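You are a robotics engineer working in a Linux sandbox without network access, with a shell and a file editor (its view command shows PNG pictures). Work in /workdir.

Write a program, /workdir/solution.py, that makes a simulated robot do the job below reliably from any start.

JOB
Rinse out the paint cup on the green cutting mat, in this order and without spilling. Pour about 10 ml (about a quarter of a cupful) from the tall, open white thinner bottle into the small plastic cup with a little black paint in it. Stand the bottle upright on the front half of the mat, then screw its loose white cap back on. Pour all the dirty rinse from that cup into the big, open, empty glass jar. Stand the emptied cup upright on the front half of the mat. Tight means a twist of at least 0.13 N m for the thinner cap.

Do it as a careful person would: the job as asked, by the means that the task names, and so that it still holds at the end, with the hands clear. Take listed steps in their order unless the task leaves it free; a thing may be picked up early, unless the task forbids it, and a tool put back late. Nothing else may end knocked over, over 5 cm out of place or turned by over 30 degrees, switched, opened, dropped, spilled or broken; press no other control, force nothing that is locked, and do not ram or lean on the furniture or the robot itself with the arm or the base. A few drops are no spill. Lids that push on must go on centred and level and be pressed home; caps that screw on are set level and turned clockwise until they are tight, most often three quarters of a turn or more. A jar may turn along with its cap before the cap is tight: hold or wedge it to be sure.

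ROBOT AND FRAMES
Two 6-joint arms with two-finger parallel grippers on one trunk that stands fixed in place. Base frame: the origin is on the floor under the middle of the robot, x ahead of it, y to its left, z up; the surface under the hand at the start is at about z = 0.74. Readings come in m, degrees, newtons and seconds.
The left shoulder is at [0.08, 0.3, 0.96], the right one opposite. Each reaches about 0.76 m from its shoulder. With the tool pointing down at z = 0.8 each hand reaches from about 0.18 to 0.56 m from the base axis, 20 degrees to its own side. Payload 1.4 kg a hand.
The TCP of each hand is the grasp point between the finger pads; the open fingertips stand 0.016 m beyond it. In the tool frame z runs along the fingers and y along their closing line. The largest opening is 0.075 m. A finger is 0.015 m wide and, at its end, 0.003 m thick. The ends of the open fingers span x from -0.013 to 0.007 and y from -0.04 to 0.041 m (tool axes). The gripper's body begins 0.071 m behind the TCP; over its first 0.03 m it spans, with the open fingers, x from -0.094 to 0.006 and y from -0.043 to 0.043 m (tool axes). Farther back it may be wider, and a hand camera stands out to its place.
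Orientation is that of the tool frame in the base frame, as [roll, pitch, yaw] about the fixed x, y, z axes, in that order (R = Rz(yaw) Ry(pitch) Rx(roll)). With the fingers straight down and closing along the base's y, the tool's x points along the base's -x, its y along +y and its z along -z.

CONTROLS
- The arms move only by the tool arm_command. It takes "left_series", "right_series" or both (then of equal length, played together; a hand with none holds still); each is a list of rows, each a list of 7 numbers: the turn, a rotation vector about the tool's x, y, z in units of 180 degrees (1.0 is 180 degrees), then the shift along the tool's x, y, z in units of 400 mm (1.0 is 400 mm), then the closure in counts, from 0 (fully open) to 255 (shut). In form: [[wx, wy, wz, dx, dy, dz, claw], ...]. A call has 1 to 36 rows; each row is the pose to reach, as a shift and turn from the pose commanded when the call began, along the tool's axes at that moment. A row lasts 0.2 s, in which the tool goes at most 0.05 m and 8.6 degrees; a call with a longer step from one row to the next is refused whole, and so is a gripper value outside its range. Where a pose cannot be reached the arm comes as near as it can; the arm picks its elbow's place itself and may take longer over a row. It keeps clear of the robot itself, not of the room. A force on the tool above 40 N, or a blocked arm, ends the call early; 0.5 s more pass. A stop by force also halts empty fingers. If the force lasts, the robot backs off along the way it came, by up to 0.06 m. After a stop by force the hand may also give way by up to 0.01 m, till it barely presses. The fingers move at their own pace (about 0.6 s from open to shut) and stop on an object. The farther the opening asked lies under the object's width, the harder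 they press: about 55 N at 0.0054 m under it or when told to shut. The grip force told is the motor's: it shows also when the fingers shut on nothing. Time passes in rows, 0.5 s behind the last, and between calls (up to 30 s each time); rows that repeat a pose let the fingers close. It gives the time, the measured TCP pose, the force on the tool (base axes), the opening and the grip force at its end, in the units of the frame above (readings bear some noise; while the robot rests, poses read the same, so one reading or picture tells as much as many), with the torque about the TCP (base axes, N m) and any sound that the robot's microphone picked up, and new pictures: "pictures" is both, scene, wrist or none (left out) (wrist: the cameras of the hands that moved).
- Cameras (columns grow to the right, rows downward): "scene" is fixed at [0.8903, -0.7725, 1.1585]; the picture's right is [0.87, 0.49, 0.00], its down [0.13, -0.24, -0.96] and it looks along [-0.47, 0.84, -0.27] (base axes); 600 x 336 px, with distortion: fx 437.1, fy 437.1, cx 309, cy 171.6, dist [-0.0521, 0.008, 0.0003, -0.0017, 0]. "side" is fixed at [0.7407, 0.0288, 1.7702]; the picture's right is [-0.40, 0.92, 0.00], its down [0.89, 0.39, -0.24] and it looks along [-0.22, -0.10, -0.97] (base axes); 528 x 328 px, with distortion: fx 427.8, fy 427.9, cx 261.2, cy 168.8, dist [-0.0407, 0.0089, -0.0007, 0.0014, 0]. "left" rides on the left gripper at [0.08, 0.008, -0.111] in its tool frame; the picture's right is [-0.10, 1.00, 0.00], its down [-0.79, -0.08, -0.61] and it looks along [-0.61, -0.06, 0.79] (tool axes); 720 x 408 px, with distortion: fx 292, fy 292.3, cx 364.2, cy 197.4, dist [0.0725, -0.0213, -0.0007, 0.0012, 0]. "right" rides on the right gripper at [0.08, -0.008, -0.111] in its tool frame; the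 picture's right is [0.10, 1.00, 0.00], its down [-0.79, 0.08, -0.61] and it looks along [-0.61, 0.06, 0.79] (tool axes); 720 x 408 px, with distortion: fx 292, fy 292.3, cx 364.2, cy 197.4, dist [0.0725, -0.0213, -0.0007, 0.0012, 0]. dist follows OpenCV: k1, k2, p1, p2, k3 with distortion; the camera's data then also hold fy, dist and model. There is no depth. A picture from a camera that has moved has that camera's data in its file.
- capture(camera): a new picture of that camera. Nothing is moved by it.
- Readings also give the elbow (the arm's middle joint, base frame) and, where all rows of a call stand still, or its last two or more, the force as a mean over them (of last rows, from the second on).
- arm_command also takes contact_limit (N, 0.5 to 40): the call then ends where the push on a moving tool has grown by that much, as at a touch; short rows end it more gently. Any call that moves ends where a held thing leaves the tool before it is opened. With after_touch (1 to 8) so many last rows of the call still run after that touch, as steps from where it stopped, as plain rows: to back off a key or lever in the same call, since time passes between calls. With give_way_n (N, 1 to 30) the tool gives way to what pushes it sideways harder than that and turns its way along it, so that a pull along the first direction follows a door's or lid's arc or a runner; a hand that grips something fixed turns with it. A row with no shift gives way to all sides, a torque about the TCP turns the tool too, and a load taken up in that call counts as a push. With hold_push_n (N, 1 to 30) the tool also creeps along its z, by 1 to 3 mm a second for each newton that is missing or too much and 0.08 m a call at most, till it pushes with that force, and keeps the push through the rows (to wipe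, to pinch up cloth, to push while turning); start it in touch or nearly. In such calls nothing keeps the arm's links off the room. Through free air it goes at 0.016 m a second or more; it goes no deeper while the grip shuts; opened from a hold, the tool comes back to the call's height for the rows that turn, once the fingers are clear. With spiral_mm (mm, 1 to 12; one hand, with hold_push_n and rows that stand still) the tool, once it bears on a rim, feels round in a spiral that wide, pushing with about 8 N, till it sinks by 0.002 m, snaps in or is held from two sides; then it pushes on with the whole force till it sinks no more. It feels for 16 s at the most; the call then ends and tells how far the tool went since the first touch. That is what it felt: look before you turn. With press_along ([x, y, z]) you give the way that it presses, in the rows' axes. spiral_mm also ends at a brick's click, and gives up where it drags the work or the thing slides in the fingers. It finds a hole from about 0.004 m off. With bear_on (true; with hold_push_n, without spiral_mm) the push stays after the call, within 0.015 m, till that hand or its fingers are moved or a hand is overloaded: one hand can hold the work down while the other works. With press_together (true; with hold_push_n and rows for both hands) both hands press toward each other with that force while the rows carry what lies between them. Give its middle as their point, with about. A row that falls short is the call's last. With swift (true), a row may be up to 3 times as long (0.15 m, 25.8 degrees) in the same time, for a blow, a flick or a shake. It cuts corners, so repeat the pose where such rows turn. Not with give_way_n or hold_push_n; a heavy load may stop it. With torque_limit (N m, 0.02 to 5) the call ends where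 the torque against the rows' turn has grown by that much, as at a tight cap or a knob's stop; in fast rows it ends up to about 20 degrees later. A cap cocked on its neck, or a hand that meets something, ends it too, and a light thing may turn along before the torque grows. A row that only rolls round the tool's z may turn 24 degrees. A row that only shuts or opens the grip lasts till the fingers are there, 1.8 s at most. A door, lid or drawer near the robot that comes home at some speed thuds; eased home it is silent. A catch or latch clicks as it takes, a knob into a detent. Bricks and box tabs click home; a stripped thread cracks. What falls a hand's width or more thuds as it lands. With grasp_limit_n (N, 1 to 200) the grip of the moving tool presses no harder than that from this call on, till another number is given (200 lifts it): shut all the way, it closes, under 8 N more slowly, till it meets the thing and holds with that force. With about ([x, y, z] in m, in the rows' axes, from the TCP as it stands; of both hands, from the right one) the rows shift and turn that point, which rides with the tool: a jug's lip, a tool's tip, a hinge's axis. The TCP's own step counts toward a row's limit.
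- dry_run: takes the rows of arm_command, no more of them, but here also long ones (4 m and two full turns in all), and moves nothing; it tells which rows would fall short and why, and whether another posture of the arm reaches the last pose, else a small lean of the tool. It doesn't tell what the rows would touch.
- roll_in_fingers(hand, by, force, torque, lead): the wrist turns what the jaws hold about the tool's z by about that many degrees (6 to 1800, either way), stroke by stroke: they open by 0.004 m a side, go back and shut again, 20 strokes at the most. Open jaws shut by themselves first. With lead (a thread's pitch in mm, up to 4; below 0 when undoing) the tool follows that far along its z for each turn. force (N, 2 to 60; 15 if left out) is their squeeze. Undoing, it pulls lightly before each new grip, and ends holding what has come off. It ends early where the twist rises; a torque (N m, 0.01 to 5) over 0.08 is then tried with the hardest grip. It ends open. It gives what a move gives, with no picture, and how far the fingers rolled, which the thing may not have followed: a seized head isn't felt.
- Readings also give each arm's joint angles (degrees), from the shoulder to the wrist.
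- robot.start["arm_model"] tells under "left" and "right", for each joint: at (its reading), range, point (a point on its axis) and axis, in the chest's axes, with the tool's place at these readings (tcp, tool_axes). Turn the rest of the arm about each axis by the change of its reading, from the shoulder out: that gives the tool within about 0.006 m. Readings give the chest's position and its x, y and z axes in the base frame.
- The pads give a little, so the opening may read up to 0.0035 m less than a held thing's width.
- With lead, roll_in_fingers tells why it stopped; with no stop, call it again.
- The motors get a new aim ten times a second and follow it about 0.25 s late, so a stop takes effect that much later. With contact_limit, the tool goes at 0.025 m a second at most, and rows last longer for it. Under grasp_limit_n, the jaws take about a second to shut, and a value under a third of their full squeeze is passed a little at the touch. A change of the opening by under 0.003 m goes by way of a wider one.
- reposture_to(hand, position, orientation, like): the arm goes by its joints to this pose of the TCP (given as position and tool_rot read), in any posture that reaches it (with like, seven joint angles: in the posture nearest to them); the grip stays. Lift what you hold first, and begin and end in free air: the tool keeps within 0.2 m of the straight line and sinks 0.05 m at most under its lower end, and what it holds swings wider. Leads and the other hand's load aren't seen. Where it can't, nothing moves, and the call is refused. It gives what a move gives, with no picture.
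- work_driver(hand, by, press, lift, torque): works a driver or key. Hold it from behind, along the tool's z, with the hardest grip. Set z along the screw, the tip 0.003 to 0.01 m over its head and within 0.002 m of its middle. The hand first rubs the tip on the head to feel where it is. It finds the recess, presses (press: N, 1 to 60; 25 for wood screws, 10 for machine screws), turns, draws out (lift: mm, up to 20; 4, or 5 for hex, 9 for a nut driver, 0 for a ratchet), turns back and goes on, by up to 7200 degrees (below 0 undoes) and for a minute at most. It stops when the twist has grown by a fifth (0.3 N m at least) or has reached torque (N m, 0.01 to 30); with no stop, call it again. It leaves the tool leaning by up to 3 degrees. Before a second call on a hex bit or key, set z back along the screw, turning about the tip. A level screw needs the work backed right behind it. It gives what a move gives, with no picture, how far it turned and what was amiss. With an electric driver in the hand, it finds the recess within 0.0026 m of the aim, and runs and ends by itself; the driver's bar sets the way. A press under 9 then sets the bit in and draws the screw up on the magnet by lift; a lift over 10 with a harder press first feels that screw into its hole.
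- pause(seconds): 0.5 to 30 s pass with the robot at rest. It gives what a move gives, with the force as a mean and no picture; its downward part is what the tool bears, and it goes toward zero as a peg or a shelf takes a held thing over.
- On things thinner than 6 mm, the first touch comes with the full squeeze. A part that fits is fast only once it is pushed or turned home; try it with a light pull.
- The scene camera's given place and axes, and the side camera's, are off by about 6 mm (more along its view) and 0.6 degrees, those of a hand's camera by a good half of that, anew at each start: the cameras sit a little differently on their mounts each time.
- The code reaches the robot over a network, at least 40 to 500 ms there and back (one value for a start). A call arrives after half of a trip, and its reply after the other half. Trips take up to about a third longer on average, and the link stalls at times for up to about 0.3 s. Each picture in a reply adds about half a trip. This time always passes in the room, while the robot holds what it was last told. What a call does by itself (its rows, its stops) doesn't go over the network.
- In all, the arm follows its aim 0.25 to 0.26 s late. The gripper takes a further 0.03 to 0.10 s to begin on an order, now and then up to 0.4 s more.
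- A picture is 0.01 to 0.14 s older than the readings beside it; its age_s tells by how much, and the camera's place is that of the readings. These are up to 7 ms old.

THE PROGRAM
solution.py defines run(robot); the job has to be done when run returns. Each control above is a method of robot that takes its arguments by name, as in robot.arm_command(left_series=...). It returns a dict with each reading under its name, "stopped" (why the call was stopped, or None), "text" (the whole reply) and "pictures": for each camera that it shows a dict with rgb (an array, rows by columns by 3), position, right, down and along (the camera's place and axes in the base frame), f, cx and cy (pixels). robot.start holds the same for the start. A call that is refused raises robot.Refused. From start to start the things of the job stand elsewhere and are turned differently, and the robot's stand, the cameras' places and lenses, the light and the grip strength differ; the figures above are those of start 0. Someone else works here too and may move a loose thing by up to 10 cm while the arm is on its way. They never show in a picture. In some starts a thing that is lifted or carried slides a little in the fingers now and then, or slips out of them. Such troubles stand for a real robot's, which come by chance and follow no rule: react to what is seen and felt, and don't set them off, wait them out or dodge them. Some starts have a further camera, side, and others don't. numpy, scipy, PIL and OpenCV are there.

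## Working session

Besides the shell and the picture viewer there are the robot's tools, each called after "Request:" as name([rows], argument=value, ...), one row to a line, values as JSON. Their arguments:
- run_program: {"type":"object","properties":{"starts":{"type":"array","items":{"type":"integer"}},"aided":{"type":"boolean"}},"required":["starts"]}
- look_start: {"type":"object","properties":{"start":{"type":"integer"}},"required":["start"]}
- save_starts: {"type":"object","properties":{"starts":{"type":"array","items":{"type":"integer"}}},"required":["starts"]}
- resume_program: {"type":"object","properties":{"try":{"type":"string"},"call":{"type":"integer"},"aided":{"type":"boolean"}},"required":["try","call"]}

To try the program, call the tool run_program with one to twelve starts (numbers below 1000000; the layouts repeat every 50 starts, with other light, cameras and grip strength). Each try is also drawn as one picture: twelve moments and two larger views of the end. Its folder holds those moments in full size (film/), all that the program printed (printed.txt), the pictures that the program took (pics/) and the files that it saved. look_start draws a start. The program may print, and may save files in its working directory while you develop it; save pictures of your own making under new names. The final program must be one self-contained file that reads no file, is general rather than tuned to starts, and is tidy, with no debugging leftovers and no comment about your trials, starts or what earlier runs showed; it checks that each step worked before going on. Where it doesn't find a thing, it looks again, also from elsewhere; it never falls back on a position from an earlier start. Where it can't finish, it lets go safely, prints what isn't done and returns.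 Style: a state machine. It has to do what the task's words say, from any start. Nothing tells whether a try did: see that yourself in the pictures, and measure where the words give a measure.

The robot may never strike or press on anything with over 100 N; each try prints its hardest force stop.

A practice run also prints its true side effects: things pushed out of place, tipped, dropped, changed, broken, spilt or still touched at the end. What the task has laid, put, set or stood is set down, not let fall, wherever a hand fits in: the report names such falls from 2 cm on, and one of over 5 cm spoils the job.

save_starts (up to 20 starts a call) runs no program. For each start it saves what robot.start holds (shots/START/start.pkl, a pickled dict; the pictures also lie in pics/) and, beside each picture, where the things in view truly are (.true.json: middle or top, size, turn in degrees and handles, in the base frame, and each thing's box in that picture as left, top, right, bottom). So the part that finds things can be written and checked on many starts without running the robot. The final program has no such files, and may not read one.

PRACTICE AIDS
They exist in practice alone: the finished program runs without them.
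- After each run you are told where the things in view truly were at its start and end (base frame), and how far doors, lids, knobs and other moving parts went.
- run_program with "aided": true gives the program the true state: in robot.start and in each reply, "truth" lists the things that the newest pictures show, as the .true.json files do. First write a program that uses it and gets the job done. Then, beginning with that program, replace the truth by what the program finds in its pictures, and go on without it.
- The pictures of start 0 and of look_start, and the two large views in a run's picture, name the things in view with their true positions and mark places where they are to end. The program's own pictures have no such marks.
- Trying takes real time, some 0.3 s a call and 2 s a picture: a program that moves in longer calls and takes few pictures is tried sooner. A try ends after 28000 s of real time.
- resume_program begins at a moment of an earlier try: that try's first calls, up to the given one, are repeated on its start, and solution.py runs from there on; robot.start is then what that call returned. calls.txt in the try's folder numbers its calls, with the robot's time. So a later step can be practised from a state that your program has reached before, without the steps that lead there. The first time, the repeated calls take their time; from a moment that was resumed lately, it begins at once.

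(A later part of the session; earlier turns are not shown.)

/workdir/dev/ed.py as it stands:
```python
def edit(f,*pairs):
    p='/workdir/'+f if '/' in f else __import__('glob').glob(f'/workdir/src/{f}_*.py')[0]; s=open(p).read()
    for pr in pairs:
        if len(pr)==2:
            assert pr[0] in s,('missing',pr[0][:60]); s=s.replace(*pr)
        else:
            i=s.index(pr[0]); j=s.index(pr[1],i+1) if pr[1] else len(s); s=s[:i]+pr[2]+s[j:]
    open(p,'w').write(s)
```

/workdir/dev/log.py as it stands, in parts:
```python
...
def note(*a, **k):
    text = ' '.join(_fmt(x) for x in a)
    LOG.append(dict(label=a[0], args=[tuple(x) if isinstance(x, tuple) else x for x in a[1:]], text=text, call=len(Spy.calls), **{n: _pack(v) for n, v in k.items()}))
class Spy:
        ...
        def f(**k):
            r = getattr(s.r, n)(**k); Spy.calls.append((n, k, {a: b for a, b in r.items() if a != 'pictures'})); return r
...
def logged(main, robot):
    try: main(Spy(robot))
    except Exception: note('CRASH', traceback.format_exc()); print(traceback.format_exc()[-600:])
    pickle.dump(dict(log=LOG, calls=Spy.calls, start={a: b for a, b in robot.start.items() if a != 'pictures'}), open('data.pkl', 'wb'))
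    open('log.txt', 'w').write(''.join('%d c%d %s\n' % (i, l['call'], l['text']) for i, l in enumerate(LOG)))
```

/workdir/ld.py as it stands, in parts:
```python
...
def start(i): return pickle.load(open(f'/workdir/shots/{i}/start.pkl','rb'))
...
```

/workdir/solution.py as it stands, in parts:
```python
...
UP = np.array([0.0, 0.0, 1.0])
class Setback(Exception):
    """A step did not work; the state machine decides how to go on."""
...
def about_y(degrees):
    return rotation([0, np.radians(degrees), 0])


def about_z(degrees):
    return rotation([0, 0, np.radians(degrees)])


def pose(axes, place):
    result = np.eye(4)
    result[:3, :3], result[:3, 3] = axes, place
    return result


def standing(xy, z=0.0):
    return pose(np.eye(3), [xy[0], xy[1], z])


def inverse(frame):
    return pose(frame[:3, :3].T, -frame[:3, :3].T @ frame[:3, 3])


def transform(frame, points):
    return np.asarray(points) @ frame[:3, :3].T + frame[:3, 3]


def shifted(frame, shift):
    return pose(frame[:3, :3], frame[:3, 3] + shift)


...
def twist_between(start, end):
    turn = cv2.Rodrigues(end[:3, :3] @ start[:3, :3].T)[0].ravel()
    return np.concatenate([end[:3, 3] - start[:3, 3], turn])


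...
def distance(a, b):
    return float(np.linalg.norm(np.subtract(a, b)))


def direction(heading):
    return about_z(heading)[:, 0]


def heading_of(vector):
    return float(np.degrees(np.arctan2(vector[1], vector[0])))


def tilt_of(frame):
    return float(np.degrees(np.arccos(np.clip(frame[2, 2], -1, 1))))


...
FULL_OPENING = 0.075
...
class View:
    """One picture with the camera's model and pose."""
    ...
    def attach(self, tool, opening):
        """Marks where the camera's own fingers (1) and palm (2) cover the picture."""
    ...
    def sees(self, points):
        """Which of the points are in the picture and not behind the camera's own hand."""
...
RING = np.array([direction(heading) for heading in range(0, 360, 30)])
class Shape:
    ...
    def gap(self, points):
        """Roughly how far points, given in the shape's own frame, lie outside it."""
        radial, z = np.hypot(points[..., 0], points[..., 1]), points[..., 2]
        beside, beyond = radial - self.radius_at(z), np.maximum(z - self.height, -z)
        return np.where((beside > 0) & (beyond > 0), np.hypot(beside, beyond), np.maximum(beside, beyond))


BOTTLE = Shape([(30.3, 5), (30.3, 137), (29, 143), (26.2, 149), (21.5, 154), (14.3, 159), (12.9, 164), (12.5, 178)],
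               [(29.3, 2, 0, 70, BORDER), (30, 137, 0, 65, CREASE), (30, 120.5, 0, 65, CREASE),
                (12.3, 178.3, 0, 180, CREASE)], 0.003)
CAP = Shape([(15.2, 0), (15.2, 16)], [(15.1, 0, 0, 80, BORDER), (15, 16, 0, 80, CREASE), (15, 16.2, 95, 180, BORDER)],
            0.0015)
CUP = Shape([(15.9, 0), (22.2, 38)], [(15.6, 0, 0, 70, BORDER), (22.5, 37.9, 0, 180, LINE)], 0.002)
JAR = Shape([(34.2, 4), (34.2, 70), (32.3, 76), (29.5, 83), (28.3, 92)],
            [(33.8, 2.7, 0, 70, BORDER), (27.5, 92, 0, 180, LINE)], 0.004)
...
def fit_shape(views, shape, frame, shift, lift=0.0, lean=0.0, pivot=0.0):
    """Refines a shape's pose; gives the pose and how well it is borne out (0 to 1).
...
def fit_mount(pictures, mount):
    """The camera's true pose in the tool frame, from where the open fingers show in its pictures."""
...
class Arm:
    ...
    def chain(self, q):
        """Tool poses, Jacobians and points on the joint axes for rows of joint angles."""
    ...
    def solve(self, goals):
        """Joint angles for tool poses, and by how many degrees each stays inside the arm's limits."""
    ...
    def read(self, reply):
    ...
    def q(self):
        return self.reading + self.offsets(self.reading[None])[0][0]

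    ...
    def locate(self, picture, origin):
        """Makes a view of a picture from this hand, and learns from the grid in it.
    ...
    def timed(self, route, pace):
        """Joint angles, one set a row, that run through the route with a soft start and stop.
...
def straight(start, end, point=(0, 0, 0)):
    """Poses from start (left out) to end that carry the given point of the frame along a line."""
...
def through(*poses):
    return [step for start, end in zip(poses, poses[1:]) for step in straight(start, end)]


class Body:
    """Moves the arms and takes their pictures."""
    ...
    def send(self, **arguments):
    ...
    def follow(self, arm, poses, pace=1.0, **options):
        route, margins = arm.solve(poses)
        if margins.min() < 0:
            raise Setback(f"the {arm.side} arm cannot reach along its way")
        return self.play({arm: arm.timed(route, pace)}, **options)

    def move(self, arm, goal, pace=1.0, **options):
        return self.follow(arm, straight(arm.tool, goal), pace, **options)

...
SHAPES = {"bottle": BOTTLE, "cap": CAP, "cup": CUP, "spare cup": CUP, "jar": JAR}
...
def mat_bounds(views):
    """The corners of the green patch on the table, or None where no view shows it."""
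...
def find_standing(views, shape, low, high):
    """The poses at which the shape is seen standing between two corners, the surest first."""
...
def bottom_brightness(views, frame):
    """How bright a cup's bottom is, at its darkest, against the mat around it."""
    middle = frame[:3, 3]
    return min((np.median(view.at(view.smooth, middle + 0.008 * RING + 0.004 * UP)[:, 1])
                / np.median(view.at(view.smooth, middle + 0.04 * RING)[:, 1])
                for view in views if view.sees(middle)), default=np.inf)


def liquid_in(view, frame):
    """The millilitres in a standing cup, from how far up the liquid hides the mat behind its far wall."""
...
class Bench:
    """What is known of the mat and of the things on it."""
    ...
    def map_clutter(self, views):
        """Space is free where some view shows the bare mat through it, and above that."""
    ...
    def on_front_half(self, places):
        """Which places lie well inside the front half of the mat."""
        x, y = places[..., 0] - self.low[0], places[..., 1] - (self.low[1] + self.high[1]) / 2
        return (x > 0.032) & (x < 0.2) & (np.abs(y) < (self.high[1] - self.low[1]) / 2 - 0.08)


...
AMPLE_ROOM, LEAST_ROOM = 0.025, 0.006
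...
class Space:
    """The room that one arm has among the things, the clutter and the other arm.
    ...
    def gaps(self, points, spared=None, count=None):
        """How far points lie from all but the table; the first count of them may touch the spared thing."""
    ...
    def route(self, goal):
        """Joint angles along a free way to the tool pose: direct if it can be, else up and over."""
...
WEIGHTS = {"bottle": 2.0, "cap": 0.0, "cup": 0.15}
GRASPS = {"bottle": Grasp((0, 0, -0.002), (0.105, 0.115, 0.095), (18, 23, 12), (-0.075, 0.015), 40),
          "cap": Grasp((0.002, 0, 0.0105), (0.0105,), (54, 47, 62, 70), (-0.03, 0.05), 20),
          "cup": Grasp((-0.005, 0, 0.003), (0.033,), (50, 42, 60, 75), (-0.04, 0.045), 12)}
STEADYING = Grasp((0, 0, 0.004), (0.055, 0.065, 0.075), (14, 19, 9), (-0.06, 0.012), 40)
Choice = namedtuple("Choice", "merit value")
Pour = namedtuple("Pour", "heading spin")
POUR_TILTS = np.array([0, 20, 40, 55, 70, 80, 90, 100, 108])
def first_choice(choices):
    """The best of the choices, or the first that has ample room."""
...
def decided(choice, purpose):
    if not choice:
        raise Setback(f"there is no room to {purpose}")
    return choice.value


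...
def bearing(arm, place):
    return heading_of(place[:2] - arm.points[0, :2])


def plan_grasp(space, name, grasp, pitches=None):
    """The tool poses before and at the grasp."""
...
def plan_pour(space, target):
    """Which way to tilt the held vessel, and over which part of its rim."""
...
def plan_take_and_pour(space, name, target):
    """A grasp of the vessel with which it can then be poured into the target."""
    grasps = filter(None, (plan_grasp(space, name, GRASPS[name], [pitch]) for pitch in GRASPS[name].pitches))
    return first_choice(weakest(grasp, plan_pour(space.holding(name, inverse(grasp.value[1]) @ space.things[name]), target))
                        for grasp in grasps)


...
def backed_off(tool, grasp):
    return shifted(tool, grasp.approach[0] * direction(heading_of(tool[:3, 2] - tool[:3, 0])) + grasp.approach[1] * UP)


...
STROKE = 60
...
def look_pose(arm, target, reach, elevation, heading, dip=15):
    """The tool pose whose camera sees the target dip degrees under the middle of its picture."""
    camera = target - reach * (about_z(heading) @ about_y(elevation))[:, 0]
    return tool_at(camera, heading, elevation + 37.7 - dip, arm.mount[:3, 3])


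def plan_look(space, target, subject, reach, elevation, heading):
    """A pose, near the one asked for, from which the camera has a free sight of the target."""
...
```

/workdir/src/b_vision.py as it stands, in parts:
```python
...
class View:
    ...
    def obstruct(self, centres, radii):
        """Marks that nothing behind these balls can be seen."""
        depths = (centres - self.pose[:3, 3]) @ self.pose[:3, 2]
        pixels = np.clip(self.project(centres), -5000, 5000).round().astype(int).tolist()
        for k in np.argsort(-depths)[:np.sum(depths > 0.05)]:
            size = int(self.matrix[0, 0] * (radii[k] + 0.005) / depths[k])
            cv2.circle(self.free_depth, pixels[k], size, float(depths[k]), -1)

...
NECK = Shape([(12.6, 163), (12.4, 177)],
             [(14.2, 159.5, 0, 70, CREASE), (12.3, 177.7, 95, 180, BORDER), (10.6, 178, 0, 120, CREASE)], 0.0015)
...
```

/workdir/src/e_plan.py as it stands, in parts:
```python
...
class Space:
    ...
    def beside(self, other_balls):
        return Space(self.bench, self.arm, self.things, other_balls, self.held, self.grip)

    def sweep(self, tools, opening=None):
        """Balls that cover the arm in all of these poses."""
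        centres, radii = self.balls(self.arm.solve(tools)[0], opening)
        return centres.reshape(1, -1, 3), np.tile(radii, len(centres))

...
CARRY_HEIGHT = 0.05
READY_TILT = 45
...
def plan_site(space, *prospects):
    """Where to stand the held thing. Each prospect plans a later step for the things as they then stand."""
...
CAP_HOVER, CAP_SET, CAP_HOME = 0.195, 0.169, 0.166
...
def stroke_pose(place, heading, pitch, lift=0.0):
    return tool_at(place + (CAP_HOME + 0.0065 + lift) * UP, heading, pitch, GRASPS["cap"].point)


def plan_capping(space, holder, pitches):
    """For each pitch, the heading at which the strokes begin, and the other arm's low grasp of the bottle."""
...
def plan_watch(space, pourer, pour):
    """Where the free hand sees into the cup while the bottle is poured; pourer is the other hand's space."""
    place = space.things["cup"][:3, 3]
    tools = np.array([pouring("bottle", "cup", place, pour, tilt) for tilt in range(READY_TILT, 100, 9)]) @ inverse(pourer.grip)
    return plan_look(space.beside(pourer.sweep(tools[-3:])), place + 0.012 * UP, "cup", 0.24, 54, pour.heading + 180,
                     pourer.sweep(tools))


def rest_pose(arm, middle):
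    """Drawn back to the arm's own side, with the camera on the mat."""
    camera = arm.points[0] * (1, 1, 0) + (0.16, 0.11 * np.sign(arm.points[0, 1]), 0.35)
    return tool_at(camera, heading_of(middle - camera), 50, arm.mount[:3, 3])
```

```bash
cd /workdir && cat > /tmp/e.py <<'E'
import sys; sys.path.insert(0,'/workdir/dev')
from ed import edit
edit('a',('def aligning(','''def facing(tool):
    """The heading of a hand that is held with its camera underneath or behind."""
    return heading_of(tool[:3, 2] - tool[:3, 0])


def aligning('''))
edit('a',('def aligning(','def tool_axes',''))
edit('c',
("        self.mount = None\n","        self.mount = inverse(self.chain(self.reading[None], as_read=True)[0][0]) @ View(start[\"pictures\"][side]).pose\n"),
("        self.held, self.grip = None, None\n","        self.held, self.grip, self.width = None, None, None\n        self.way_out = None\n"),
('    def camera_for(self, tool):','''    @property
    def load(self):
        """The pose of the held thing."""
        return self.tool @ self.grip

    @property
    def still_holds(self):
        return self.held is not None and abs(self.opening - self.width) < 0.005

    def camera_for(self, tool):'''),
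('        self.time = robot.start["time"]\n',''),
('    def send(self, **arguments):','    def follow','''    def send(self, commands, **options):
        series = {arm.side + "_series": arm.rows(rows) for arm, rows in commands.items()}
        try:
            reply = self.robot.arm_command(**series, **options)
        except self.robot.Refused as refusal:
            raise Setback(f"a move was refused ({refusal})") from refusal
        for arm in self.arms:
            arm.read(reply)
        for arm, rows in commands.items():
            arm.command = np.array(arm.reading if reply["stopped"] else rows[-1])
        return reply

    def play(self, paths, learn=0.5, rest=0, **options):
        """Plays timed paths. The share learn of a miss at their end is made up for from then on."""
        count = max(map(len, paths.values())) + rest
        paths = {arm: np.pad(path, ((0, count - len(path)), (0, 0)), "edge") for arm, path in paths.items()}
        commands = {arm: arm.commands(path) for arm, path in paths.items()}
        for first in range(0, count, 36):
            reply = self.send({arm: rows[first:first + 36] for arm, rows in commands.items()}, **options)
            if reply["stopped"]:
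                raise Stop(reply["stopped"])
        for arm, path in paths.items():
            arm.command += learn * np.clip(arm.q - path[-1], -0.02, 0.02)
        return reply

'''),
('        self.command = commands[-1].copy()\n',''),
('    def set_grip(self',None,'''    def wait(self, arm, rows=2, **options):
        return self.send({arm: np.tile(arm.command, (rows, 1))}, **options)

    def set_grip(self, arm, opening, force=200):
        arm.claw = int(round(255 * (1 - opening / FULL_OPENING)))
        if self.wait(arm, grasp_limit_n=force)["stopped"]:
            self.wait(arm)

    def look(self, arm, picture=None):
        picture = picture or self.robot.capture(camera=arm.side)["pictures"][arm.side]
        view, self.origin = arm.locate(picture, self.origin)
        return view


'''))
edit('a',('# ------','class Stop(Setback):\n    """The robot ended a move early."""\n\n\n# ------'))
edit('d',
('    def take_stock(','    def map_clutter','''    @property
    def middle(self):
        """The middle of the mat's front half."""
        return np.array([self.low[0] + 0.12, (self.low[1] + self.high[1]) / 2, 0])

    def vanished(self, view):
        """The things in whose place the view shows the bare mat."""
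        def bare(shape, frame):
            points = transform(frame, shape.surface * (0.8, 0.8, 0.9))
            return np.mean(view.sees(points) & (view.at(view.pale, points) < 0.42)) > (0.5 if shape is JAR else 0.25)

        return [name for name, frame in self.things.items() if bare(SHAPES[name], frame)]

    def take_stock(self, views, names, clean_cup_near=None):
        """Finds the named things anew; one that is merely hidden keeps its place.

        The paint cup is the darker one, or, once emptied, the one nearer to where it was last.
        """
        gone = {name for view in views for name in self.vanished(view)}
        found = {}
        for shape in (BOTTLE, CAP, CUP, JAR):
            wanted = [name for name in names if SHAPES[name] is shape]
            frames = [frame for frame in (find_standing(views, shape, self.low - 0.05, self.high + 0.05) if wanted else [])
                      if all(distance(frame[:2, 3], other[:2, 3]) > shape.radius + SHAPES[name].radius - 0.01
                             for name, other in found.items())]
            if "cup" in wanted and clean_cup_near is not None:
                frames = sorted(frames[:2], key=lambda frame: distance(frame[:2, 3], clean_cup_near[:2]))
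            elif "cup" in wanted:
                frames = sorted(frames[:2], key=lambda frame: bottom_brightness(views, frame))
                if frames and bottom_brightness(views, frames[0]) > 1.15:
                    wanted.remove("cup")
            found.update(zip(wanted, frames))
        self.things = {**{name: frame for name, frame in self.things.items() if name not in gone}, **found}

'''),
('    def on_front_half',None,'''    def on_front_half(self, places, margin=0.0):
        x, y = np.moveaxis(places - self.middle, -1, 0)[:2]
        return (np.abs(x) < 0.1 - margin) & (np.abs(y) < (self.high[1] - self.low[1]) / 2 - 0.065 - margin)


'''))
edit('e',
('Pour = namedtuple("Pour", "heading spin")\n',''),
('heading_of(release[:3, 2] - release[:3, 0])','facing(release)'),
('heading_of(tool[:3, 2] - tool[:3, 0])','facing(tool)'),
('bench.on_front_half(sites)','bench.on_front_half(sites, 0.015)'),
('courses.append([shifted(tool, away), shifted(tool, away / 2), tool])','courses.append([shifted(tool, away), shifted(tool, away / 2), tool, shifted(tool, CARRY_HEIGHT * UP)])'),
('def pouring(','def plan_pours','''class Pour(namedtuple("Pour", "vessel target place heading spin")):
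    """A way to pour from one shape into another that stands at a place.

    The vessel tilts toward the heading and is spun about its own axis by spin.
    """

    def at(self, tilt):
        """The vessel's pose, with its lip as low as leaves a safe gap."""
        vessel, target = self.vessel, self.target
        axes = about_z(self.heading) @ about_y(tilt)
        lip = self.place + (target.height + 0.014) * UP - 0.25 * target.profile[-1, 0] * direction(self.heading)
        frame = pose(axes, lip - axes @ (vessel.profile[-1, 0], 0, vessel.height))
        points = transform(frame, vessel.surface) - self.place
        aside = np.hypot(points[:, 0], points[:, 1]) - target.radius
        floor = np.maximum(np.interp(aside, (0.002, 0.01, 0.05), (target.height + 0.012, target.height, 0.014)),
                           np.interp(tilt, (READY_TILT, 70), (CARRY_HEIGHT, 0)))
        return pose(axes @ about_z(self.spin), frame[:3, 3] + max(0, (floor - points[:, 2]).max()) * UP)


'''),
('        frames = np.array([pouring(space.held, target, place, Pour(heading, 0), tilt) for tilt in POUR_TILTS])\n','        pour = Pour(shape, SHAPES[target], place, heading, 0)\n        frames = np.array([pour.at(tilt) for tilt in POUR_TILTS])\n'),
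('pours.append(Pour(heading, side - ahead))','pours.append(pour._replace(spin=side - ahead))'),
('    place = space.things["cup"][:3, 3]\n    tools = np.array([pouring(','def rest_pose','''    tools = np.array([pour.at(tilt) for tilt in range(READY_TILT, 100, 9)]) @ inverse(pourer.grip)
    return plan_look(space.beside(pourer.sweep(tools[-3:])), pour.place + 0.012 * UP, "cup", 0.27, 47,
                     pour.heading + 180, pourer.sweep(tools))


'''),
('    """Where to stand the held thing. Each','    """Where to stand the held thing. Each'))
E
python3 /tmp/e.py; cat > src/f_job.py <<'E'
# --------------------------------------------------------------------------- skills

# A hand this high passes over anything that stands on the mat.
SAFE_HEIGHT = 0.26


class Hands:
    """What the robot can do on the bench: look, take, tilt and put down."""

    def __init__(self, robot):
        self.body = Body(robot)
        self.bench = None
        self.pour = None

    def carrier(self, name):
        return next((arm for arm in self.body.arms if arm.held == name), None)

    def space(self, arm):
        other = self.body.other(arm)
        balls = Space(self.bench, other, {}, None, other.held, other.grip).balls(other.q[None], other.opening)
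        return Space(self.bench, arm, self.bench.things, balls, arm.held, arm.grip)

    def travel(self, arm, goal, least_height=0.0):
        self.body.play({arm: arm.timed(self.space(arm).route(goal, least_height), 0.5 if arm.held else 1.0)})

    def park(self, arm, least_height=0.0):
        goal = rest_pose(arm, self.bench.middle)
        if distance(arm.tool[:3, 3], goal[:3, 3]) > 0.02:
            self.travel(arm, goal, least_height)

    def settle(self, arm, goal, tolerance, away=0.008 * UP):
        """Ends near the goal. Joints stick, so each correction backs off and comes anew."""
        self.body.move(arm, goal, 0.2, rest=1)
        for _ in range(4):
            note("settle", (arm.tool - goal)[:3, 3] * 1000, np.degrees(twist_between(goal, arm.tool)[3:]))
            if distance(arm.tool[:3, 3], goal[:3, 3]) < tolerance:
                break
            self.body.follow(arm, through(arm.tool, shifted(goal, away), goal), 0.1, rest=1)

    def look(self, arm):
        view = self.body.look(arm)
        centres, radii = self.space(arm).other_balls
        view.obstruct(centres[0], radii)
        return view

    def lose(self, name):
        del self.bench.things[name]
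        raise Setback(f"the {name} is no longer where it stood")

    def check(self, arm):
        """Takes a view, and makes sure that nothing in it has been moved."""
        view = self.look(arm)
        for name in self.bench.vanished(view):
            note("vanished", name, view=view, frame=self.bench.things[name])
            self.lose(name)
        return view

    def confirm(self, arm, name, leniency=0.0):
        """Makes sure that the thing still stands where it was seen, and refines its place."""
        view = self.check(arm)
        frame, support = fit_shape([view], SHAPES[name], self.bench.things[name], 0.003, 0.0004 if view.on_grid else 0.002)
        note("confirm", name, view.on_grid, support, (frame - self.bench.things[name])[:3, 3] * 1000, view=view, frame=frame)
        if support < 0.43 - leniency:
            self.lose(name)
        self.bench.things[name] = standing(frame[:2, 3])
        return view

    def watch(self, arm, name, reach, elevation, heading):
        target = transform(self.bench.things[name], SHAPES[name].height / 3 * UP)
        self.travel(arm, decided(plan_look(self.space(arm), target, name, reach, elevation, heading), f"see the {name}"))
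        return self.confirm(arm, name)

    def measure_grip(self, arm):
        """Finds how the held thing sits in the fingers now."""
        shape = SHAPES[arm.held]
        for _ in range(3):
            if not arm.still_holds:
                raise Setback(f"the {arm.held} has slipped out of the fingers")
            view, before = self.look(arm), arm.load
            pivot = inverse(arm.grip)[2, 3]
            fits = [fit_shape([view], shape, before, 0.0015, 0.003, 1.5, pivot)]
            fits += [fit_shape([view], shape, before @ standing((0, 0), -slide), 0.003, 0.004, 5, pivot)
                     for slide in np.arange(0, 0.2 * shape.height, 0.007)]
            frame, support = max(fits, key=lambda fit: fit[1] + 0.06 * (fit is fits[0]))
            note("grip", arm.held, support, arm.opening * 1000, twist_between(arm.grip, inverse(arm.tool) @ frame) * ([1000] * 3 + [57.3] * 3), np.array([f[1] for f in fits]), view=view, frame=frame)
            if support > 0.38:
                arm.grip = inverse(arm.tool) @ frame
                if distance(transform(before, pivot * UP), transform(frame, pivot * UP)) < 0.008:
                    break
            self.body.wait(arm, 4)
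        return view

    def grasp(self, reach, name, force):
        """Closes the fingers on a standing thing, looking on the way in that it is still there."""
        arm, shape = reach.arm, SHAPES[name]
        planned = self.bench.things[name][:3, 3]
        self.watch(arm, name, 0.26, 25 if shape is BOTTLE else 45, facing(reach.tool))
        self.travel(arm, reach.before)
        self.confirm(arm, name)
        arm.way_out = reach.before
        self.settle(arm, shifted(reach.tool, self.bench.things[name][:3, 3] - planned), 0.003 if shape is BOTTLE else 0.002,
                    0.15 * (reach.before - reach.tool)[:3, 3])
        self.confirm(arm, name, leniency=0.1)
        self.close_on(arm, name, force)

    def close_on(self, arm, name, force):
        self.body.set_grip(arm, 0, force)
        note("grasped", name, arm.opening * 1000)
        if not -0.009 < arm.opening - 2 * SHAPES[name].radius < 0.004:
            raise Setback(f"the fingers did not close on the {name}")

    def take(self, reach, name):
        arm = reach.arm
        self.grasp(reach, name, GRASPS[name].force)
        grip = inverse(arm.tool) @ self.bench.things.pop(name)
        off_centre = transform(grip, inverse(grip)[2, 3] * UP)[1]
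        arm.held, arm.grip, arm.width, arm.way_out = name, shifted(grip, (0, -off_centre, 0)), arm.opening, None
        arm.lift, arm.lift_point = WEIGHTS[name], transform(grip, SHAPES[name].height / 4 * UP)
        self.body.move(arm, shifted(arm.tool, CARRY_HEIGHT * UP), 0.2, rest=2)
        self.measure_grip(arm)
        self.check(self.body.other(arm))

    def tilt(self, arm, tilt, pace, **options):
        now = tilt_of(arm.load)
        tilts = np.linspace(now, tilt, int(abs(tilt - now) / 5) + 2)[1:]
        self.body.follow(arm, [self.pour.at(each) @ inverse(arm.grip) for each in tilts], pace, **options)

    def let_go(self, arm):
        arm.held, arm.lift = None, 0.0
        if arm.claw:
            self.body.set_grip(arm, FULL_OPENING)
        way_out, arm.way_out = arm.way_out, None
        if way_out is not None:
            self.body.move(arm, way_out, 0.3)

    def put_down(self, arm, *prospects):
        body, name = self.body, arm.held
        self.check(body.other(arm))
        frame = decided(plan_site(self.space(arm), *prospects) or plan_site(self.space(arm)), f"stand the {name}")
        note("site", name, frame[:2, 3] * 1000)
        self.travel(arm, shifted(frame, 0.03 * UP) @ inverse(arm.grip))
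        self.measure_grip(arm)
        for height, pace, lift in ((0.008, 0.15, arm.lift), (-0.002, 0.05, arm.lift), (-0.004, 0.02, 0.0)):
            arm.lift = lift
            body.move(arm, shifted(frame, height * UP) @ inverse(arm.grip), pace, learn=0.5 * (height > 0))
            note("down", (arm.load - frame)[:3, 3] * 1000, tilt_of(arm.load), arm.force)
        if arm.load[2, 3] > 0.012 or tilt_of(arm.load) > 8:
            raise Setback(f"the {name} does not come to stand on the mat")
        self.bench.things[name] = standing(arm.load[:2, 3])
        arm.way_out = backed_off(frame @ inverse(arm.grip), GRASPS[name])
        self.let_go(arm)
        self.confirm(arm, name)
        self.park(arm)


# --------------------------------------------------------------------------- the job

DOSE, LEAST_DOSE = 9.6, 8.0  # ml
TIGHTENING_TORQUE = 0.2  # N m
# Pairs of viewpoints for a survey: how far to the hand's own side it aims, how far it turns inward, its elevation.
VIEWPOINTS = (((0.13, 0, 48), (0.08, 40, 52)), ((0.18, -10, 58), (-0.05, 50, 46)), ((0.0, 20, 62), (-0.12, 35, 40)))


class Job(Hands):
    """The state machine. Each state is a method that returns the next state."""

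    MOST_SETBACKS, MOST_STATES = 12, 70

    def __init__(self, robot):
        super().__init__(robot)
        self.paint = None
        self.poured = self.cap_on = self.cap_tight = self.emptied = False
        self.capping = self.cup_place = None
        self.setbacks = 0

    def run(self):
        state = self.first_survey
        for _ in range(self.MOST_STATES):
            note("STATE", state.__name__, _time.process_time())
            try:
                state = state()
            except Setback as setback:
                print(f"{state.__name__}: {setback}")
                note("SETBACK", setback)
                self.setbacks += 1
                state = self.recover if self.bench and self.setbacks < self.MOST_SETBACKS else None
            if state is None:
                break
        self.finish()

    def in_place(self, name):
        return bool(self.bench) and name in self.bench.things and self.bench.on_front_half(self.bench.things[name][:3, 3])

    def next_step(self):
        if self.carrier("bottle"):
            return self.stand_bottle if self.poured else self.pour_thinner
        if self.carrier("cap"):
            return self.steady_bottle
        if self.carrier("cup"):
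            return self.empty_cup if self.cap_tight and not self.emptied else self.stand_cup
        if not (self.poured and self.in_place("bottle")):
            return self.take_bottle
        if not self.cap_tight:
            return self.steady_bottle if self.cap_on else self.take_cap
        return self.inspect if self.emptied and self.in_place("cup") else self.take_cup

    # Plans for the steps, with whichever arm suits, for things that stand as given.

    def by_either_arm(self, things, first, plan):
        arms = first, self.body.other(first)
        return first_choice(plan(Space(self.bench, arm, things), other) for arm, other in (arms, arms[::-1]))

    def plan_filling(self, things):
        return self.by_either_arm(things, self.body.left, lambda space, other: plan_take_and_pour(space, "bottle", "cup", other))

    def plan_closing(self, things):
        return self.by_either_arm(things, self.body.right, plan_take_cap if "cap" in things else
                                  lambda space, other: first_choice(plan_capping(space, other, GRASPS["cap"].pitches)))

    def plan_emptying(self, things):
        things = {name: frame for name, frame in things.items() if name != "cap"}
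        return self.by_either_arm(things, self.body.right, lambda space, other: plan_take_and_pour(space, "cup", "jar", other))

    def plan_shifting(self, name):
        return self.by_either_arm(self.bench.things, self.body.left, lambda space, _: plan_grasp(space, name, GRASPS[name]))

    # The states.

    def first_survey(self):
        """Calibrates both arms on the mat's grid and finds the things."""
        body = self.body
        views = {name: View(picture) for name, picture in body.robot.start["pictures"].items()}
        for arm in body.arms:
            views[arm.side].attach(views[arm.side].pose @ inverse(arm.mount), arm.opening)
        self.bench = Bench(*mat_bounds(views.values()))
        replies = [body.play({arm: arm.timed(arm.solve(look_pose(arm, *self.viewpoint(arm, *each)))[0], 1) for arm in body.arms},
                             rest=1, pictures="wrist") for each in VIEWPOINTS[0]]
        views = []
        for arm in body.arms:
            arm.mount = fit_mount([reply["pictures"][arm.side] for reply in replies], arm.mount)
            for reply in replies:
                arm.read(reply)
                views.append(body.look(arm, reply["pictures"][arm.side]))
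        self.take_stock(views)
        for arm in body.arms:
            self.park(arm)
        return self.next_step()

    def viewpoint(self, arm, aside, inward, elevation):
        side = np.sign(arm.points[0, 1])
        return self.bench.middle + (0, side * aside, 0), 0.42, elevation, -side * inward

    def take_stock(self, views):
        bench, views = self.bench, [view for view in views if view.on_grid]
        if len(views) < 2:
            raise Setback("the mat's grid is not seen")
        names = [name for name in SHAPES if not (self.carrier(name) or name == "cap" and self.cap_on)]
        hands_free = not any(arm.held for arm in self.body.arms)
        if not bench.things:
            bench.low, bench.high = mat_bounds(views)
        bench.take_stock(views, names, self.cup_place if self.emptied else None)
        if hands_free:
            bench.map_clutter(views)
        note("things", *[x for k, v in self.bench.things.items() for x in (k, v[:2, 3] * 1000)], view=views, things=dict(bench.things), bounds=(bench.low, bench.high))
        for name in names:
            if name not in bench.things and name != "spare cup":
                raise Setback(f"the {name} is not seen")

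    def recover(self):
        """Stops any flow, draws the empty hands back and rights what is still held."""
        arms = sorted(self.body.arms, key=lambda arm: -arm.tool[2, 3])
        for arm in arms:
            if arm.held == "cup":
                self.cup_place = arm.load[:3, 3]
            if arm.still_holds and arm.held != "cap" and tilt_of(arm.load) > READY_TILT + 5:
                self.tilt(arm, READY_TILT, 0.6)
        for arm in arms:
            if not arm.still_holds:
                self.let_go(arm)
                self.park(arm, SAFE_HEIGHT)
        for arm in arms:
            if arm.held and arm.held != "cap" and self.pour and tilt_of(arm.load) > 15:
                self.tilt(arm, 0, 0.6)
        return self.survey

    def survey(self):
        """Finds the things anew with the free hands; each survey looks from other places than the last."""
        views = []
        for arm in (arm for arm in self.body.arms if not arm.held):
            views.append(self.look(arm))
            for each in VIEWPOINTS[(self.setbacks - bool(self.body.origin is not None)) % len(VIEWPOINTS)]:
                target, *outlook = self.viewpoint(arm, *each)
                if choice := plan_look(self.space(arm), target, None, *outlook):
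                    self.travel(arm, choice.value, SAFE_HEIGHT)
                    views.append(self.look(arm))
            self.park(arm, SAFE_HEIGHT)
        self.take_stock(views)
        return self.next_step()

    def take_bottle(self):
        plan = self.plan_shifting("bottle") if self.poured else self.plan_filling(self.bench.things)
        if not plan and not self.poured:
            return self.take_cup
        self.take(decided(plan, "take the bottle"), "bottle")
        return self.next_step()

    def pour_thinner(self):
        arm = self.carrier("bottle")
        watcher = self.body.other(arm)
        plan = plan_pour(self.space(arm), "cup", watcher)
        if not plan:
            return self.stand_bottle
        self.pour = plan.value
        self.travel(arm, self.pour.at(0) @ inverse(arm.grip), arm.tool[2, 3] - arm.load[2, 3] + CARRY_HEIGHT)
        self.tilt(arm, READY_TILT, 0.6)
        self.measure_grip(arm)
        self.travel(watcher, decided(plan_watch(self.space(watcher), self.space(arm), self.pour), "watch the cup"))
        view = self.confirm(watcher, "cup")
        self.pour = self.pour._replace(place=self.bench.things["cup"][:3, 3])
        if self.paint is None:
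            self.paint = liquid_in(view, self.bench.things["cup"])
        note("pour", self.pour[3:], self.paint)
        self.tilt(arm, 72, 0.4)
        tilt = 76
        for _ in range(4):
            amount = self.thinner_in_cup(watcher)
            if amount > LEAST_DOSE:
                break
            self.measure_grip(arm)
            tilt = self.trickle(arm, watcher, tilt, amount) - 1.5
            self.tilt(arm, 72, 0.6, rest=5)
        else:
            raise Setback("too little thinner has run into the cup")
        self.poured = True
        self.tilt(arm, READY_TILT, 0.6)
        self.park(watcher)
        self.tilt(arm, 0, 0.6)
        self.measure_grip(arm)
        return self.next_step()

    def thinner_in_cup(self, watcher):
        view = self.check(watcher)
        note("level", Spy.calls[-2][2].get("time"), tilt_of(self.body.other(watcher).load), liquid_in(view, self.bench.things["cup"]) - self.paint, view=view, frame=self.bench.things["cup"], bottle=self.body.other(watcher).load)
        return liquid_in(view, self.bench.things["cup"]) - self.paint

    def trickle(self, arm, watcher, tilt, amount):
        """Tilts on, just enough to keep a thin stream running, until the dose is about to be reached."""
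        while tilt < 91:
            self.tilt(arm, tilt, 0.2, learn=0.3)
            before, amount = amount, self.thinner_in_cup(watcher)
            if max(amount, 2 * amount - before) > DOSE:
                return tilt
            if amount - before < 0.7:
                tilt += max(0.45, (84 - tilt) / 3)
        raise Setback("no thinner is seen running into the cup")

    def stand_bottle(self):
        prospects = [] if self.cap_tight else [self.plan_closing]
        unhindered = not self.emptied and self.plan_emptying(self.bench.things)

        def leaves_cup_free(things):
            plan = self.plan_emptying(things)
            return Choice(AMPLE_ROOM - unhindered.merit + plan.merit if plan else 0, None)

        if unhindered:
            prospects.append(leaves_cup_free)
        self.put_down(self.carrier("bottle"), *(prospects if self.poured else [self.plan_filling]))
        return self.next_step()

    def take_cap(self):
        plan = self.plan_closing(self.bench.things)
        if not plan:
            return self.take_bottle
        self.take(plan.value, "cap")
        return self.next_step()

    def steady_bottle(self):
        """One hand goes over the neck, and the other holds the bottle so that it cannot turn."""
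        things, arm = self.bench.things, self.carrier("cap")
        if arm:
            pitch = tilt_of(inverse(arm.grip)) - 90
            plan = first_choice(plan_capping(Space(self.bench, arm, things), self.body.other(arm), [pitch]))
        else:
            plan = self.plan_closing(things)
        if not (plan and self.in_place("bottle")):
            if arm:
                self.put_down(arm)
            return self.take_bottle
        self.capping = arm, pitch, heading, hold = plan.value
        self.travel(arm, stroke_pose(things["bottle"][:3, 3], heading - STROKE, pitch, 0.045), CAP_HOVER + 0.03)
        self.grasp(hold, "bottle", STEADYING.force)
        self.find_neck()
        return self.tighten_cap if self.cap_on else self.set_cap_on

    def find_neck(self):
        arm, pitch, heading, _ = self.capping
        frame, views = self.bench.things["bottle"], []
        for turn in (STROKE, 0):
            self.body.move(arm, stroke_pose(frame[:3, 3], heading - turn, pitch, 0.033), 0.6)
            views.append(self.measure_grip(arm) if arm.held else self.look(arm))
        frame, _ = fit_shape(views, BOTTLE, frame, 0.003)
        shape, height, play = (CAP, (CAP_SET + CAP_HOME) / 2, 0.002) if self.cap_on else (NECK, 0, 0.0005)
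        found, support = fit_shape(views, shape, shifted(frame, height * UP), 0.0015, play)
        note("neck", support, (frame - self.bench.things["bottle"])[:3, 3] * 1000, (found - frame)[:3, 3] * 1000, [v.on_grid for v in views], view=views, frame=found)
        if support < 0.4:
            self.cap_on = False
            raise Setback("the top of the bottle does not look as it should")
        self.bench.things["bottle"] = standing(found[:2, 3])

    def set_cap_on(self):
        """Lowers the cap, level, until it is felt to go down over the neck, and starts it on its thread."""
        body, arm, heading = self.body, self.capping.arm, self.capping.heading
        neck, release = self.bench.things["bottle"][:3, 3], inverse(arm.grip)

        def tool(place, height, turn=0):
            return pose(about_z(heading - turn - facing(release)), place + height * UP) @ release

        for place in (neck, *(neck + 0.0025 * RING[::3] @ about_z(heading).T)):
            self.settle(arm, tool(place, BOTTLE.height + 0.005), 0.0012)
            body.move(arm, tool(place, CAP_SET), 0.04, learn=0)
            arm.lift = -3
            body.move(arm, tool(place, CAP_SET - 0.001), 0.04, learn=0)
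            note("seat", (arm.load[:3, 3] - neck) * 1000, tilt_of(arm.load), arm.force, view=body.look(arm), frame=arm.load)
            if arm.load[2, 3] < CAP_SET + 0.003:
                turns = [tool(neck, CAP_SET - 0.002, turn) for turn in range(0, STROKE + 1, 5)]
                if self.turn_cap(turns[1:]):
                    arm.lift = 0.0
                    body.move(arm, tool(neck, CAP_SET, STROKE), 0.1, learn=0)
                    self.cap_on, arm.held = True, None
                    return self.tighten_cap
                body.move(arm, turns[0], 0.5, learn=0)
            arm.lift = 0.0
            body.move(arm, tool(place, CAP_HOVER), 0.15, learn=0)
            self.measure_grip(arm)
            release = inverse(arm.grip)
        raise Setback("the cap does not go onto the neck")

    def turn_cap(self, tools):
        """Makes one stroke; tells whether the cap went along freely."""
        try:
            self.body.follow(self.capping.arm, tools, 0.7, learn=0, torque_limit=TIGHTENING_TORQUE)
        except Stop as stop:
            note("stop", stop, Spy.calls[-1][2]["text"][-300:], self.capping.heading - facing(self.capping.arm.tool), self.capping.arm.torque, self.capping.hold.arm.torque)
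            if "torque" not in str(stop):
                raise
            return False
        note("stroke", (transform(self.capping.arm.tool, GRASPS["cap"].point) - self.bench.things["bottle"][:3, 3]) * 1000, self.capping.arm.torque, self.capping.hold.arm.torque)
        return True

    def tighten_cap(self):
        """Turns the cap stroke by stroke until it has withstood the tightening torque twice running."""
        body, (arm, pitch, heading, hold) = self.body, self.capping
        neck = self.bench.things["bottle"][:3, 3]
        stroke = [stroke_pose(neck, heading - turn, pitch) for turn in range(0, STROKE + 1, 5)]
        free = []
        while free[-2:] != [False, False]:
            if len(free) > 12:
                raise Setback("the cap does not become tight")
            body.set_grip(arm, 0.045)
            body.follow(arm, straight(arm.tool, stroke[0], GRASPS["cap"].point))
            self.settle(arm, stroke[0], 0.002)
            self.close_on(arm, "cap", GRASPS["cap"].force)
            free.append(self.turn_cap(stroke[1:]))
        arm.way_out = shifted(arm.tool, 0.03 * UP)
        self.let_go(arm)
        view = self.look(arm)
        bottle, _ = fit_shape([view], BOTTLE, standing(neck), 0.002)
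        cap, support = fit_shape([view], CAP, shifted(bottle, CAP_HOME * UP), 0.0005, 0.002, 3)
        note("capped", support, (cap - bottle)[:3, 3] * 1000, tilt_of(cap), view=view, frame=cap)
        self.cap_tight = True
        self.let_go(hold.arm)
        for each in (arm, hold.arm):
            self.park(each)
        return self.next_step()

    def take_cup(self):
        plan = self.cap_tight and not self.emptied and self.plan_emptying(self.bench.things)
        self.take(decided(plan or self.plan_shifting("cup"), "take the cup"), "cup")
        return self.next_step()

    def empty_cup(self):
        arm = self.carrier("cup")
        plan = plan_pour(self.space(arm), "jar", self.body.other(arm))
        if not plan:
            return self.stand_cup
        self.pour = plan.value
        self.travel(arm, self.pour.at(0) @ inverse(arm.grip))
        self.measure_grip(arm)
        self.confirm(arm, "jar")
        self.pour = self.pour._replace(place=self.bench.things["jar"][:3, 3])
        for tilt, pace, rest in ((35, 0.5, 0), (65, 0.2, 0), (108, 0.3, 12)):
            self.tilt(arm, tilt, pace, rest=rest)
            self.measure_grip(arm)
        self.tilt(arm, 0, 0.7)
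        self.emptied = True
        return self.next_step()

    def stand_cup(self):
        arm = self.carrier("cup")
        prospects = [] if self.emptied else [self.plan_emptying if self.poured else self.plan_filling]
        self.put_down(arm, *prospects)
        self.cup_place = self.bench.things["cup"][:3, 3]
        return self.next_step()

    def inspect(self):
        """Looks into the cup, and that all still stands where it was put."""
        place = self.bench.things["cup"][:3, 3]
        arm = min(self.body.arms, key=lambda arm: distance(arm.points[0], place))
        view = self.watch(arm, "cup", 0.22, 55, bearing(arm, place))
        note("left", liquid_in(view, self.bench.things["cup"]), bottom_brightness([view], self.bench.things["cup"]), view=view, frame=self.bench.things["cup"])
        self.park(arm)
        for arm in self.body.arms:
            self.check(arm)
        return None

    def finish(self):
        """Puts down what is still held, draws the hands back and tells what is not done."""
        for arm in sorted(self.body.arms, key=lambda arm: (arm.still_holds, -arm.tool[2, 3])) if self.bench else ():
            try:
                if arm.still_holds:
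                    self.put_down(arm)
                self.let_go(arm)
                self.park(arm, SAFE_HEIGHT)
            except Setback as setback:
                print(f"The {arm.side} hand stays where it is: {setback}")
        steps = {"pouring the thinner": self.poured, "standing the bottle": self.poured and self.in_place("bottle"),
                 "screwing the cap on": self.cap_tight, "emptying the cup": self.emptied,
                 "standing the cup": self.emptied and self.in_place("cup")}
        undone = [step for step, done in steps.items() if not done]
        print("Not done: " + ", ".join(undone) if undone else "All steps are done.")


E
cat > dev/e7.py <<'E'
def run(robot): logged(lambda r: Job(r).run(), robot)
E
python3 - <<'E'
import sys; sys.path.insert(0,'/workdir/dev')
from ed import edit
edit('d',(', or None where no view shows it."""','."""'),('        return None\n    patch','        raise Setback("the mat is not seen")\n    patch'))
edit('e',('''    room = np.minimum(space.beside(passing or space.other_balls).room(tools[:, None]),
                      space.gaps(sight, subject).min(1) - 0.008)
''','''    room = space.beside(passing or space.other_balls).room(tools[:, None])
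    if subject:
        room = np.minimum(room, space.gaps(sight, subject).min(1) - 0.008)
'''),('has a free sight of the target.','has a free sight of the subject at the target.'))
E
cat > dev/mk.sh <<'E'
#!/bin/bash
cd /workdir; cat src/[a-f]_*.py dev/log.py dev/${1:-e7}.py > solution.py; python3 -c "import ast;ast.parse(open('solution.py').read())"; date
E
chmod +x dev/mk.sh; dev/mk.sh
```

```text
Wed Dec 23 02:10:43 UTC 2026
```

Request:
run_program(starts=[2,8])

```text
start 2: the program crashed; ended at 520 s after 289 calls; force stops 0; side effects: none; picture: runs/013_start2/film.png
truly, at the start (base frame, m): thinner bottle middle [0.647, -0.013, 0.831], turned 124.0 degrees; paint cup middle [0.521, 0.072, 0.761], turned -110.0 degrees; green cutting mat top [0.54, -0.1, 0.742], turned -90.0 degrees; waste jar middle [0.44, -0.138, 0.788], turned -179.0 degrees; spare airbrush middle [0.548, -0.418, 0.82], turned 162.0 degrees; spare airbrush middle [0.516, 0.452, 0.829], turned -68.0 degrees; spare airbrush holder middle [0.517, 0.438, 0.793], turned -90.0 degrees; pipette middle [0.535, -0.143, 0.746], turned 88.0 degrees; spare airbrush middle [0.595, -0.418, 0.82], turned 162.0 degrees; bottle cap middle [0.622, 0.414, 0.868], turned -90.0 degrees; airbrush cup lid middle [0.464, 0.098, 0.745], turned -90.0 degrees; water bottle middle [0.622, 0.414, 0.807], turned -90.0 degrees; cotton wad middle [0.625, -0.256, 0.75]; spare airbrush middle [0.646, -0.418, 0.82], turned 162.0 degrees; paint cap middle [0.677, -0.361, 0.788], turned -142.0 degrees; acrylic thinner bottle middle [0.65, 0.465, 0.827], turned -82.0 degrees
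truly, at the end (base frame, m): thinner bottle middle [0.46, -0.3, 0.831], turned 147.0 degrees; paint cup middle [0.452, -0.025, 0.761], turned -87.0 degrees; green cutting mat top [0.54, -0.1, 0.742], turned -90.0 degrees; waste jar middle [0.44, -0.138, 0.788], turned -179.0 degrees; thinner cap middle [0.46, -0.3, 0.915], turned -12.0 degrees; spare airbrush middle [0.548, -0.418, 0.82], turned 162.0 degrees; spare airbrush middle [0.516, 0.452, 0.829], turned -68.0 degrees; spare airbrush middle [0.595, -0.418, 0.82], turned 162.0 degrees; spare airbrush holder middle [0.517, 0.438, 0.793], turned -90.0 degrees; pipette bulb middle [0.533, -0.202, 0.754], slid to -0.0 (shut 0.0, open 0.005); bottle cap middle [0.622, 0.414, 0.868], turned -90.0 degrees; airbrush cup lid middle [0.464, 0.098, 0.745], turned -90.0 degrees; airbrush middle [0.495, -0.608, 0.827], turned -76.0 degrees; pipette middle [0.535, -0.143, 0.746], turned 88.0 degrees; spare airbrush middle [0.646, -0.418, 0.82], turned 162.0 degrees; airbrush holder middle [0.473, -0.596, 0.791], turned -90.0 degrees
truly, parts that move: pipette bulb slides from 0 (shut) to 5 (open) mm: -0 at the start, -0 to -0 on the way, -0 at the end; beige stick's clip lever turns from 0 (shut) to 20 (open) degrees: -0 at the start, -0 to -0 on the way, -0 at the end; red clamp lever turns from 0 (shut) to 40 (open) degrees: -0 at the start, -0 to -0 on the way, -0 at the end; grey clamp lever turns from 0 (shut) to 40 (open) degrees: -0 at the start, -0 to -0 on the way, -0 at the end; grey clamp lever turns from 0 (shut) to 40 (open) degrees: -0 at the start, -0 to -0 on the way, -0 at the end; silver stick's clip lever turns from 0 (shut) to 20 (open) degrees: -0 at the start, -0 to -0 on the way, -0 at the end;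 grey clamp lever turns from 0 (shut) to 40 (open) degrees: -0 at the start, -0 to -0 on the way, -0 at the end; grey clamp lever turns from 0 (shut) to 40 (open) degrees: -0 at the start, -0 to -0 on the way, -0 at the end
pour_thinner: too little thinner has run into the cup
empty_cup: the jar is no longer where it stood
All steps are done.
Traceback (most recent call last):
  File "solution.py", line 1880, in run
    def run(robot): logged(lambda r: Job(r).run(), robot)
                    ~~~~~~^^^^^^^^^^^^^^^^^^^^^^^^^^^^^^^
  File "solution.py", line 1878, in logged
    pickle.dump(dict(log=LOG, calls=Spy.calls, start={a: b for a, b in robot.start.items() if a != 'pictures'}), open('data.pkl', 'wb'))
    ~~~~~~~~~~~^^^^^^^^^^^^^^^^^^^^^^^^^^^^^^^^^^^^^^^^^^^^^^^^^^^^^^^^^^^^^^^^^^^^^^^^^^^^^^^^^^^^^^^^^^^^^^^^^^^^^^^^^^^^^^^^^^^^^^^^^
_pickle.PicklingError: Can't pickle <class '<run_path>.Setback'>: import of module '<run_path>' failed

start 8: the program crashed; ended at 469 s after 231 calls; force stops 0; side effects: none; picture: runs/013_start8/film.png
truly, at the start (base frame, m): thinner bottle middle [0.586, -0.002, 0.831], turned -54.0 degrees; paint cup middle [0.468, 0.126, 0.761], turned 71.0 degrees; green cutting mat top [0.49, -0.1, 0.742], turned -90.0 degrees; waste jar middle [0.407, -0.123, 0.788], turned -91.0 degrees; spare airbrush middle [0.498, -0.418, 0.82], turned 162.0 degrees; spare airbrush middle [0.466, 0.452, 0.829], turned -68.0 degrees; spare airbrush holder middle [0.467, 0.438, 0.793], turned -90.0 degrees; spare airbrush middle [0.545, -0.418, 0.82], turned 162.0 degrees; bottle cap middle [0.572, 0.414, 0.868], turned -90.0 degrees; pipette middle [0.485, -0.143, 0.746], turned 88.0 degrees; cotton wad middle [0.575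, -0.256, 0.75]; water bottle middle [0.572, 0.414, 0.807], turned -90.0 degrees; spare airbrush middle [0.596, -0.418, 0.82], turned 162.0 degrees; airbrush cup lid middle [0.414, 0.098, 0.745], turned -90.0 degrees; paint cap middle [0.627, -0.361, 0.788], turned -142.0 degrees; bottle cap middle [0.6, 0.465, 0.908], turned -82.0 degrees
truly, at the end (base frame, m): thinner bottle middle [0.405, -0.29, 0.831], turned -74.0 degrees; paint cup middle [0.537, -0.163, 0.761], turned 41.0 degrees; green cutting mat top [0.49, -0.1, 0.742], turned -90.0 degrees; waste jar middle [0.407, -0.123, 0.788], turned -91.0 degrees; thinner cap middle [0.405, -0.29, 0.915], turned -9.0 degrees; spare airbrush middle [0.498, -0.418, 0.82], turned 162.0 degrees; spare airbrush middle [0.466, 0.452, 0.829], turned -68.0 degrees; spare airbrush middle [0.545, -0.418, 0.82], turned 162.0 degrees; bottle cap middle [0.572, 0.414, 0.868], turned -90.0 degrees; spare airbrush holder middle [0.467, 0.438, 0.793], turned -90.0 degrees; pipette middle [0.485, -0.143, 0.746], turned 88.0 degrees; airbrush cup lid middle [0.414, 0.098, 0.745], turned -90.0 degrees; bottle cap middle [0.6, 0.465, 0.908], turned -82.0 degrees; spare airbrush middle [0.596, -0.418, 0.82], turned 162.0 degrees; airbrush middle [0.445, -0.608, 0.827], turned -76.0 degrees; water bottle middle [0.572, 0.414, 0.807], turned -90.0 degrees
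truly, parts that move: beige stick's clip lever turns from 0 (shut) to 20 (open) degrees: -0 at the start, -0 to -0 on the way, -0 at the end; pipette bulb slides from 0 (shut) to 5 (open) mm: -0 at the start, -0 to -0 on the way, -0 at the end; red clamp lever turns from 0 (shut) to 40 (open) degrees: -0 at the start, -0 to -0 on the way, -0 at the end; silver stick's clip lever turns from 0 (shut) to 20 (open) degrees: -0 at the start, -0 to -0 on the way, -0 at the end; grey clamp lever turns from 0 (shut) to 40 (open) degrees: -0 at the start, -0 to -0 on the way, -0 at the end; grey clamp lever turns from 0 (shut) to 40 (open) degrees: -0 at the start, -0 to -0 on the way, -0 at the end; grey clamp lever turns from 0 (shut) to 40 (open) degrees: -0 at the start, -0 to -0 on the way, -0 at the end; grey clamp lever turns from 0 (shut) to 40 (open) degrees: -0 at the start, -0 to -0 on the way, -0 at the end
pour_thinner: too little thinner has run into the cup
empty_cup: the jar is no longer where it stood
empty_cup: the jar is no longer where it stood
All steps are done.
Traceback (most recent call last):
  File "solution.py", line 1880, in run
    def run(robot): logged(lambda r: Job(r).run(), robot)
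                    ~~~~~~^^^^^^^^^^^^^^^^^^^^^^^^^^^^^^^
  File "solution.py", line 1878, in logged
    pickle.dump(dict(log=LOG, calls=Spy.calls, start={a: b for a, b in robot.start.items() if a != 'pictures'}), open('data.pkl', 'wb'))
    ~~~~~~~~~~~^^^^^^^^^^^^^^^^^^^^^^^^^^^^^^^^^^^^^^^^^^^^^^^^^^^^^^^^^^^^^^^^^^^^^^^^^^^^^^^^^^^^^^^^^^^^^^^^^^^^^^^^^^^^^^^^^^^^^^^^^
_pickle.PicklingError: Can't pickle <class '<run_path>.Setback'>: import of module '<run_path>' failed
```

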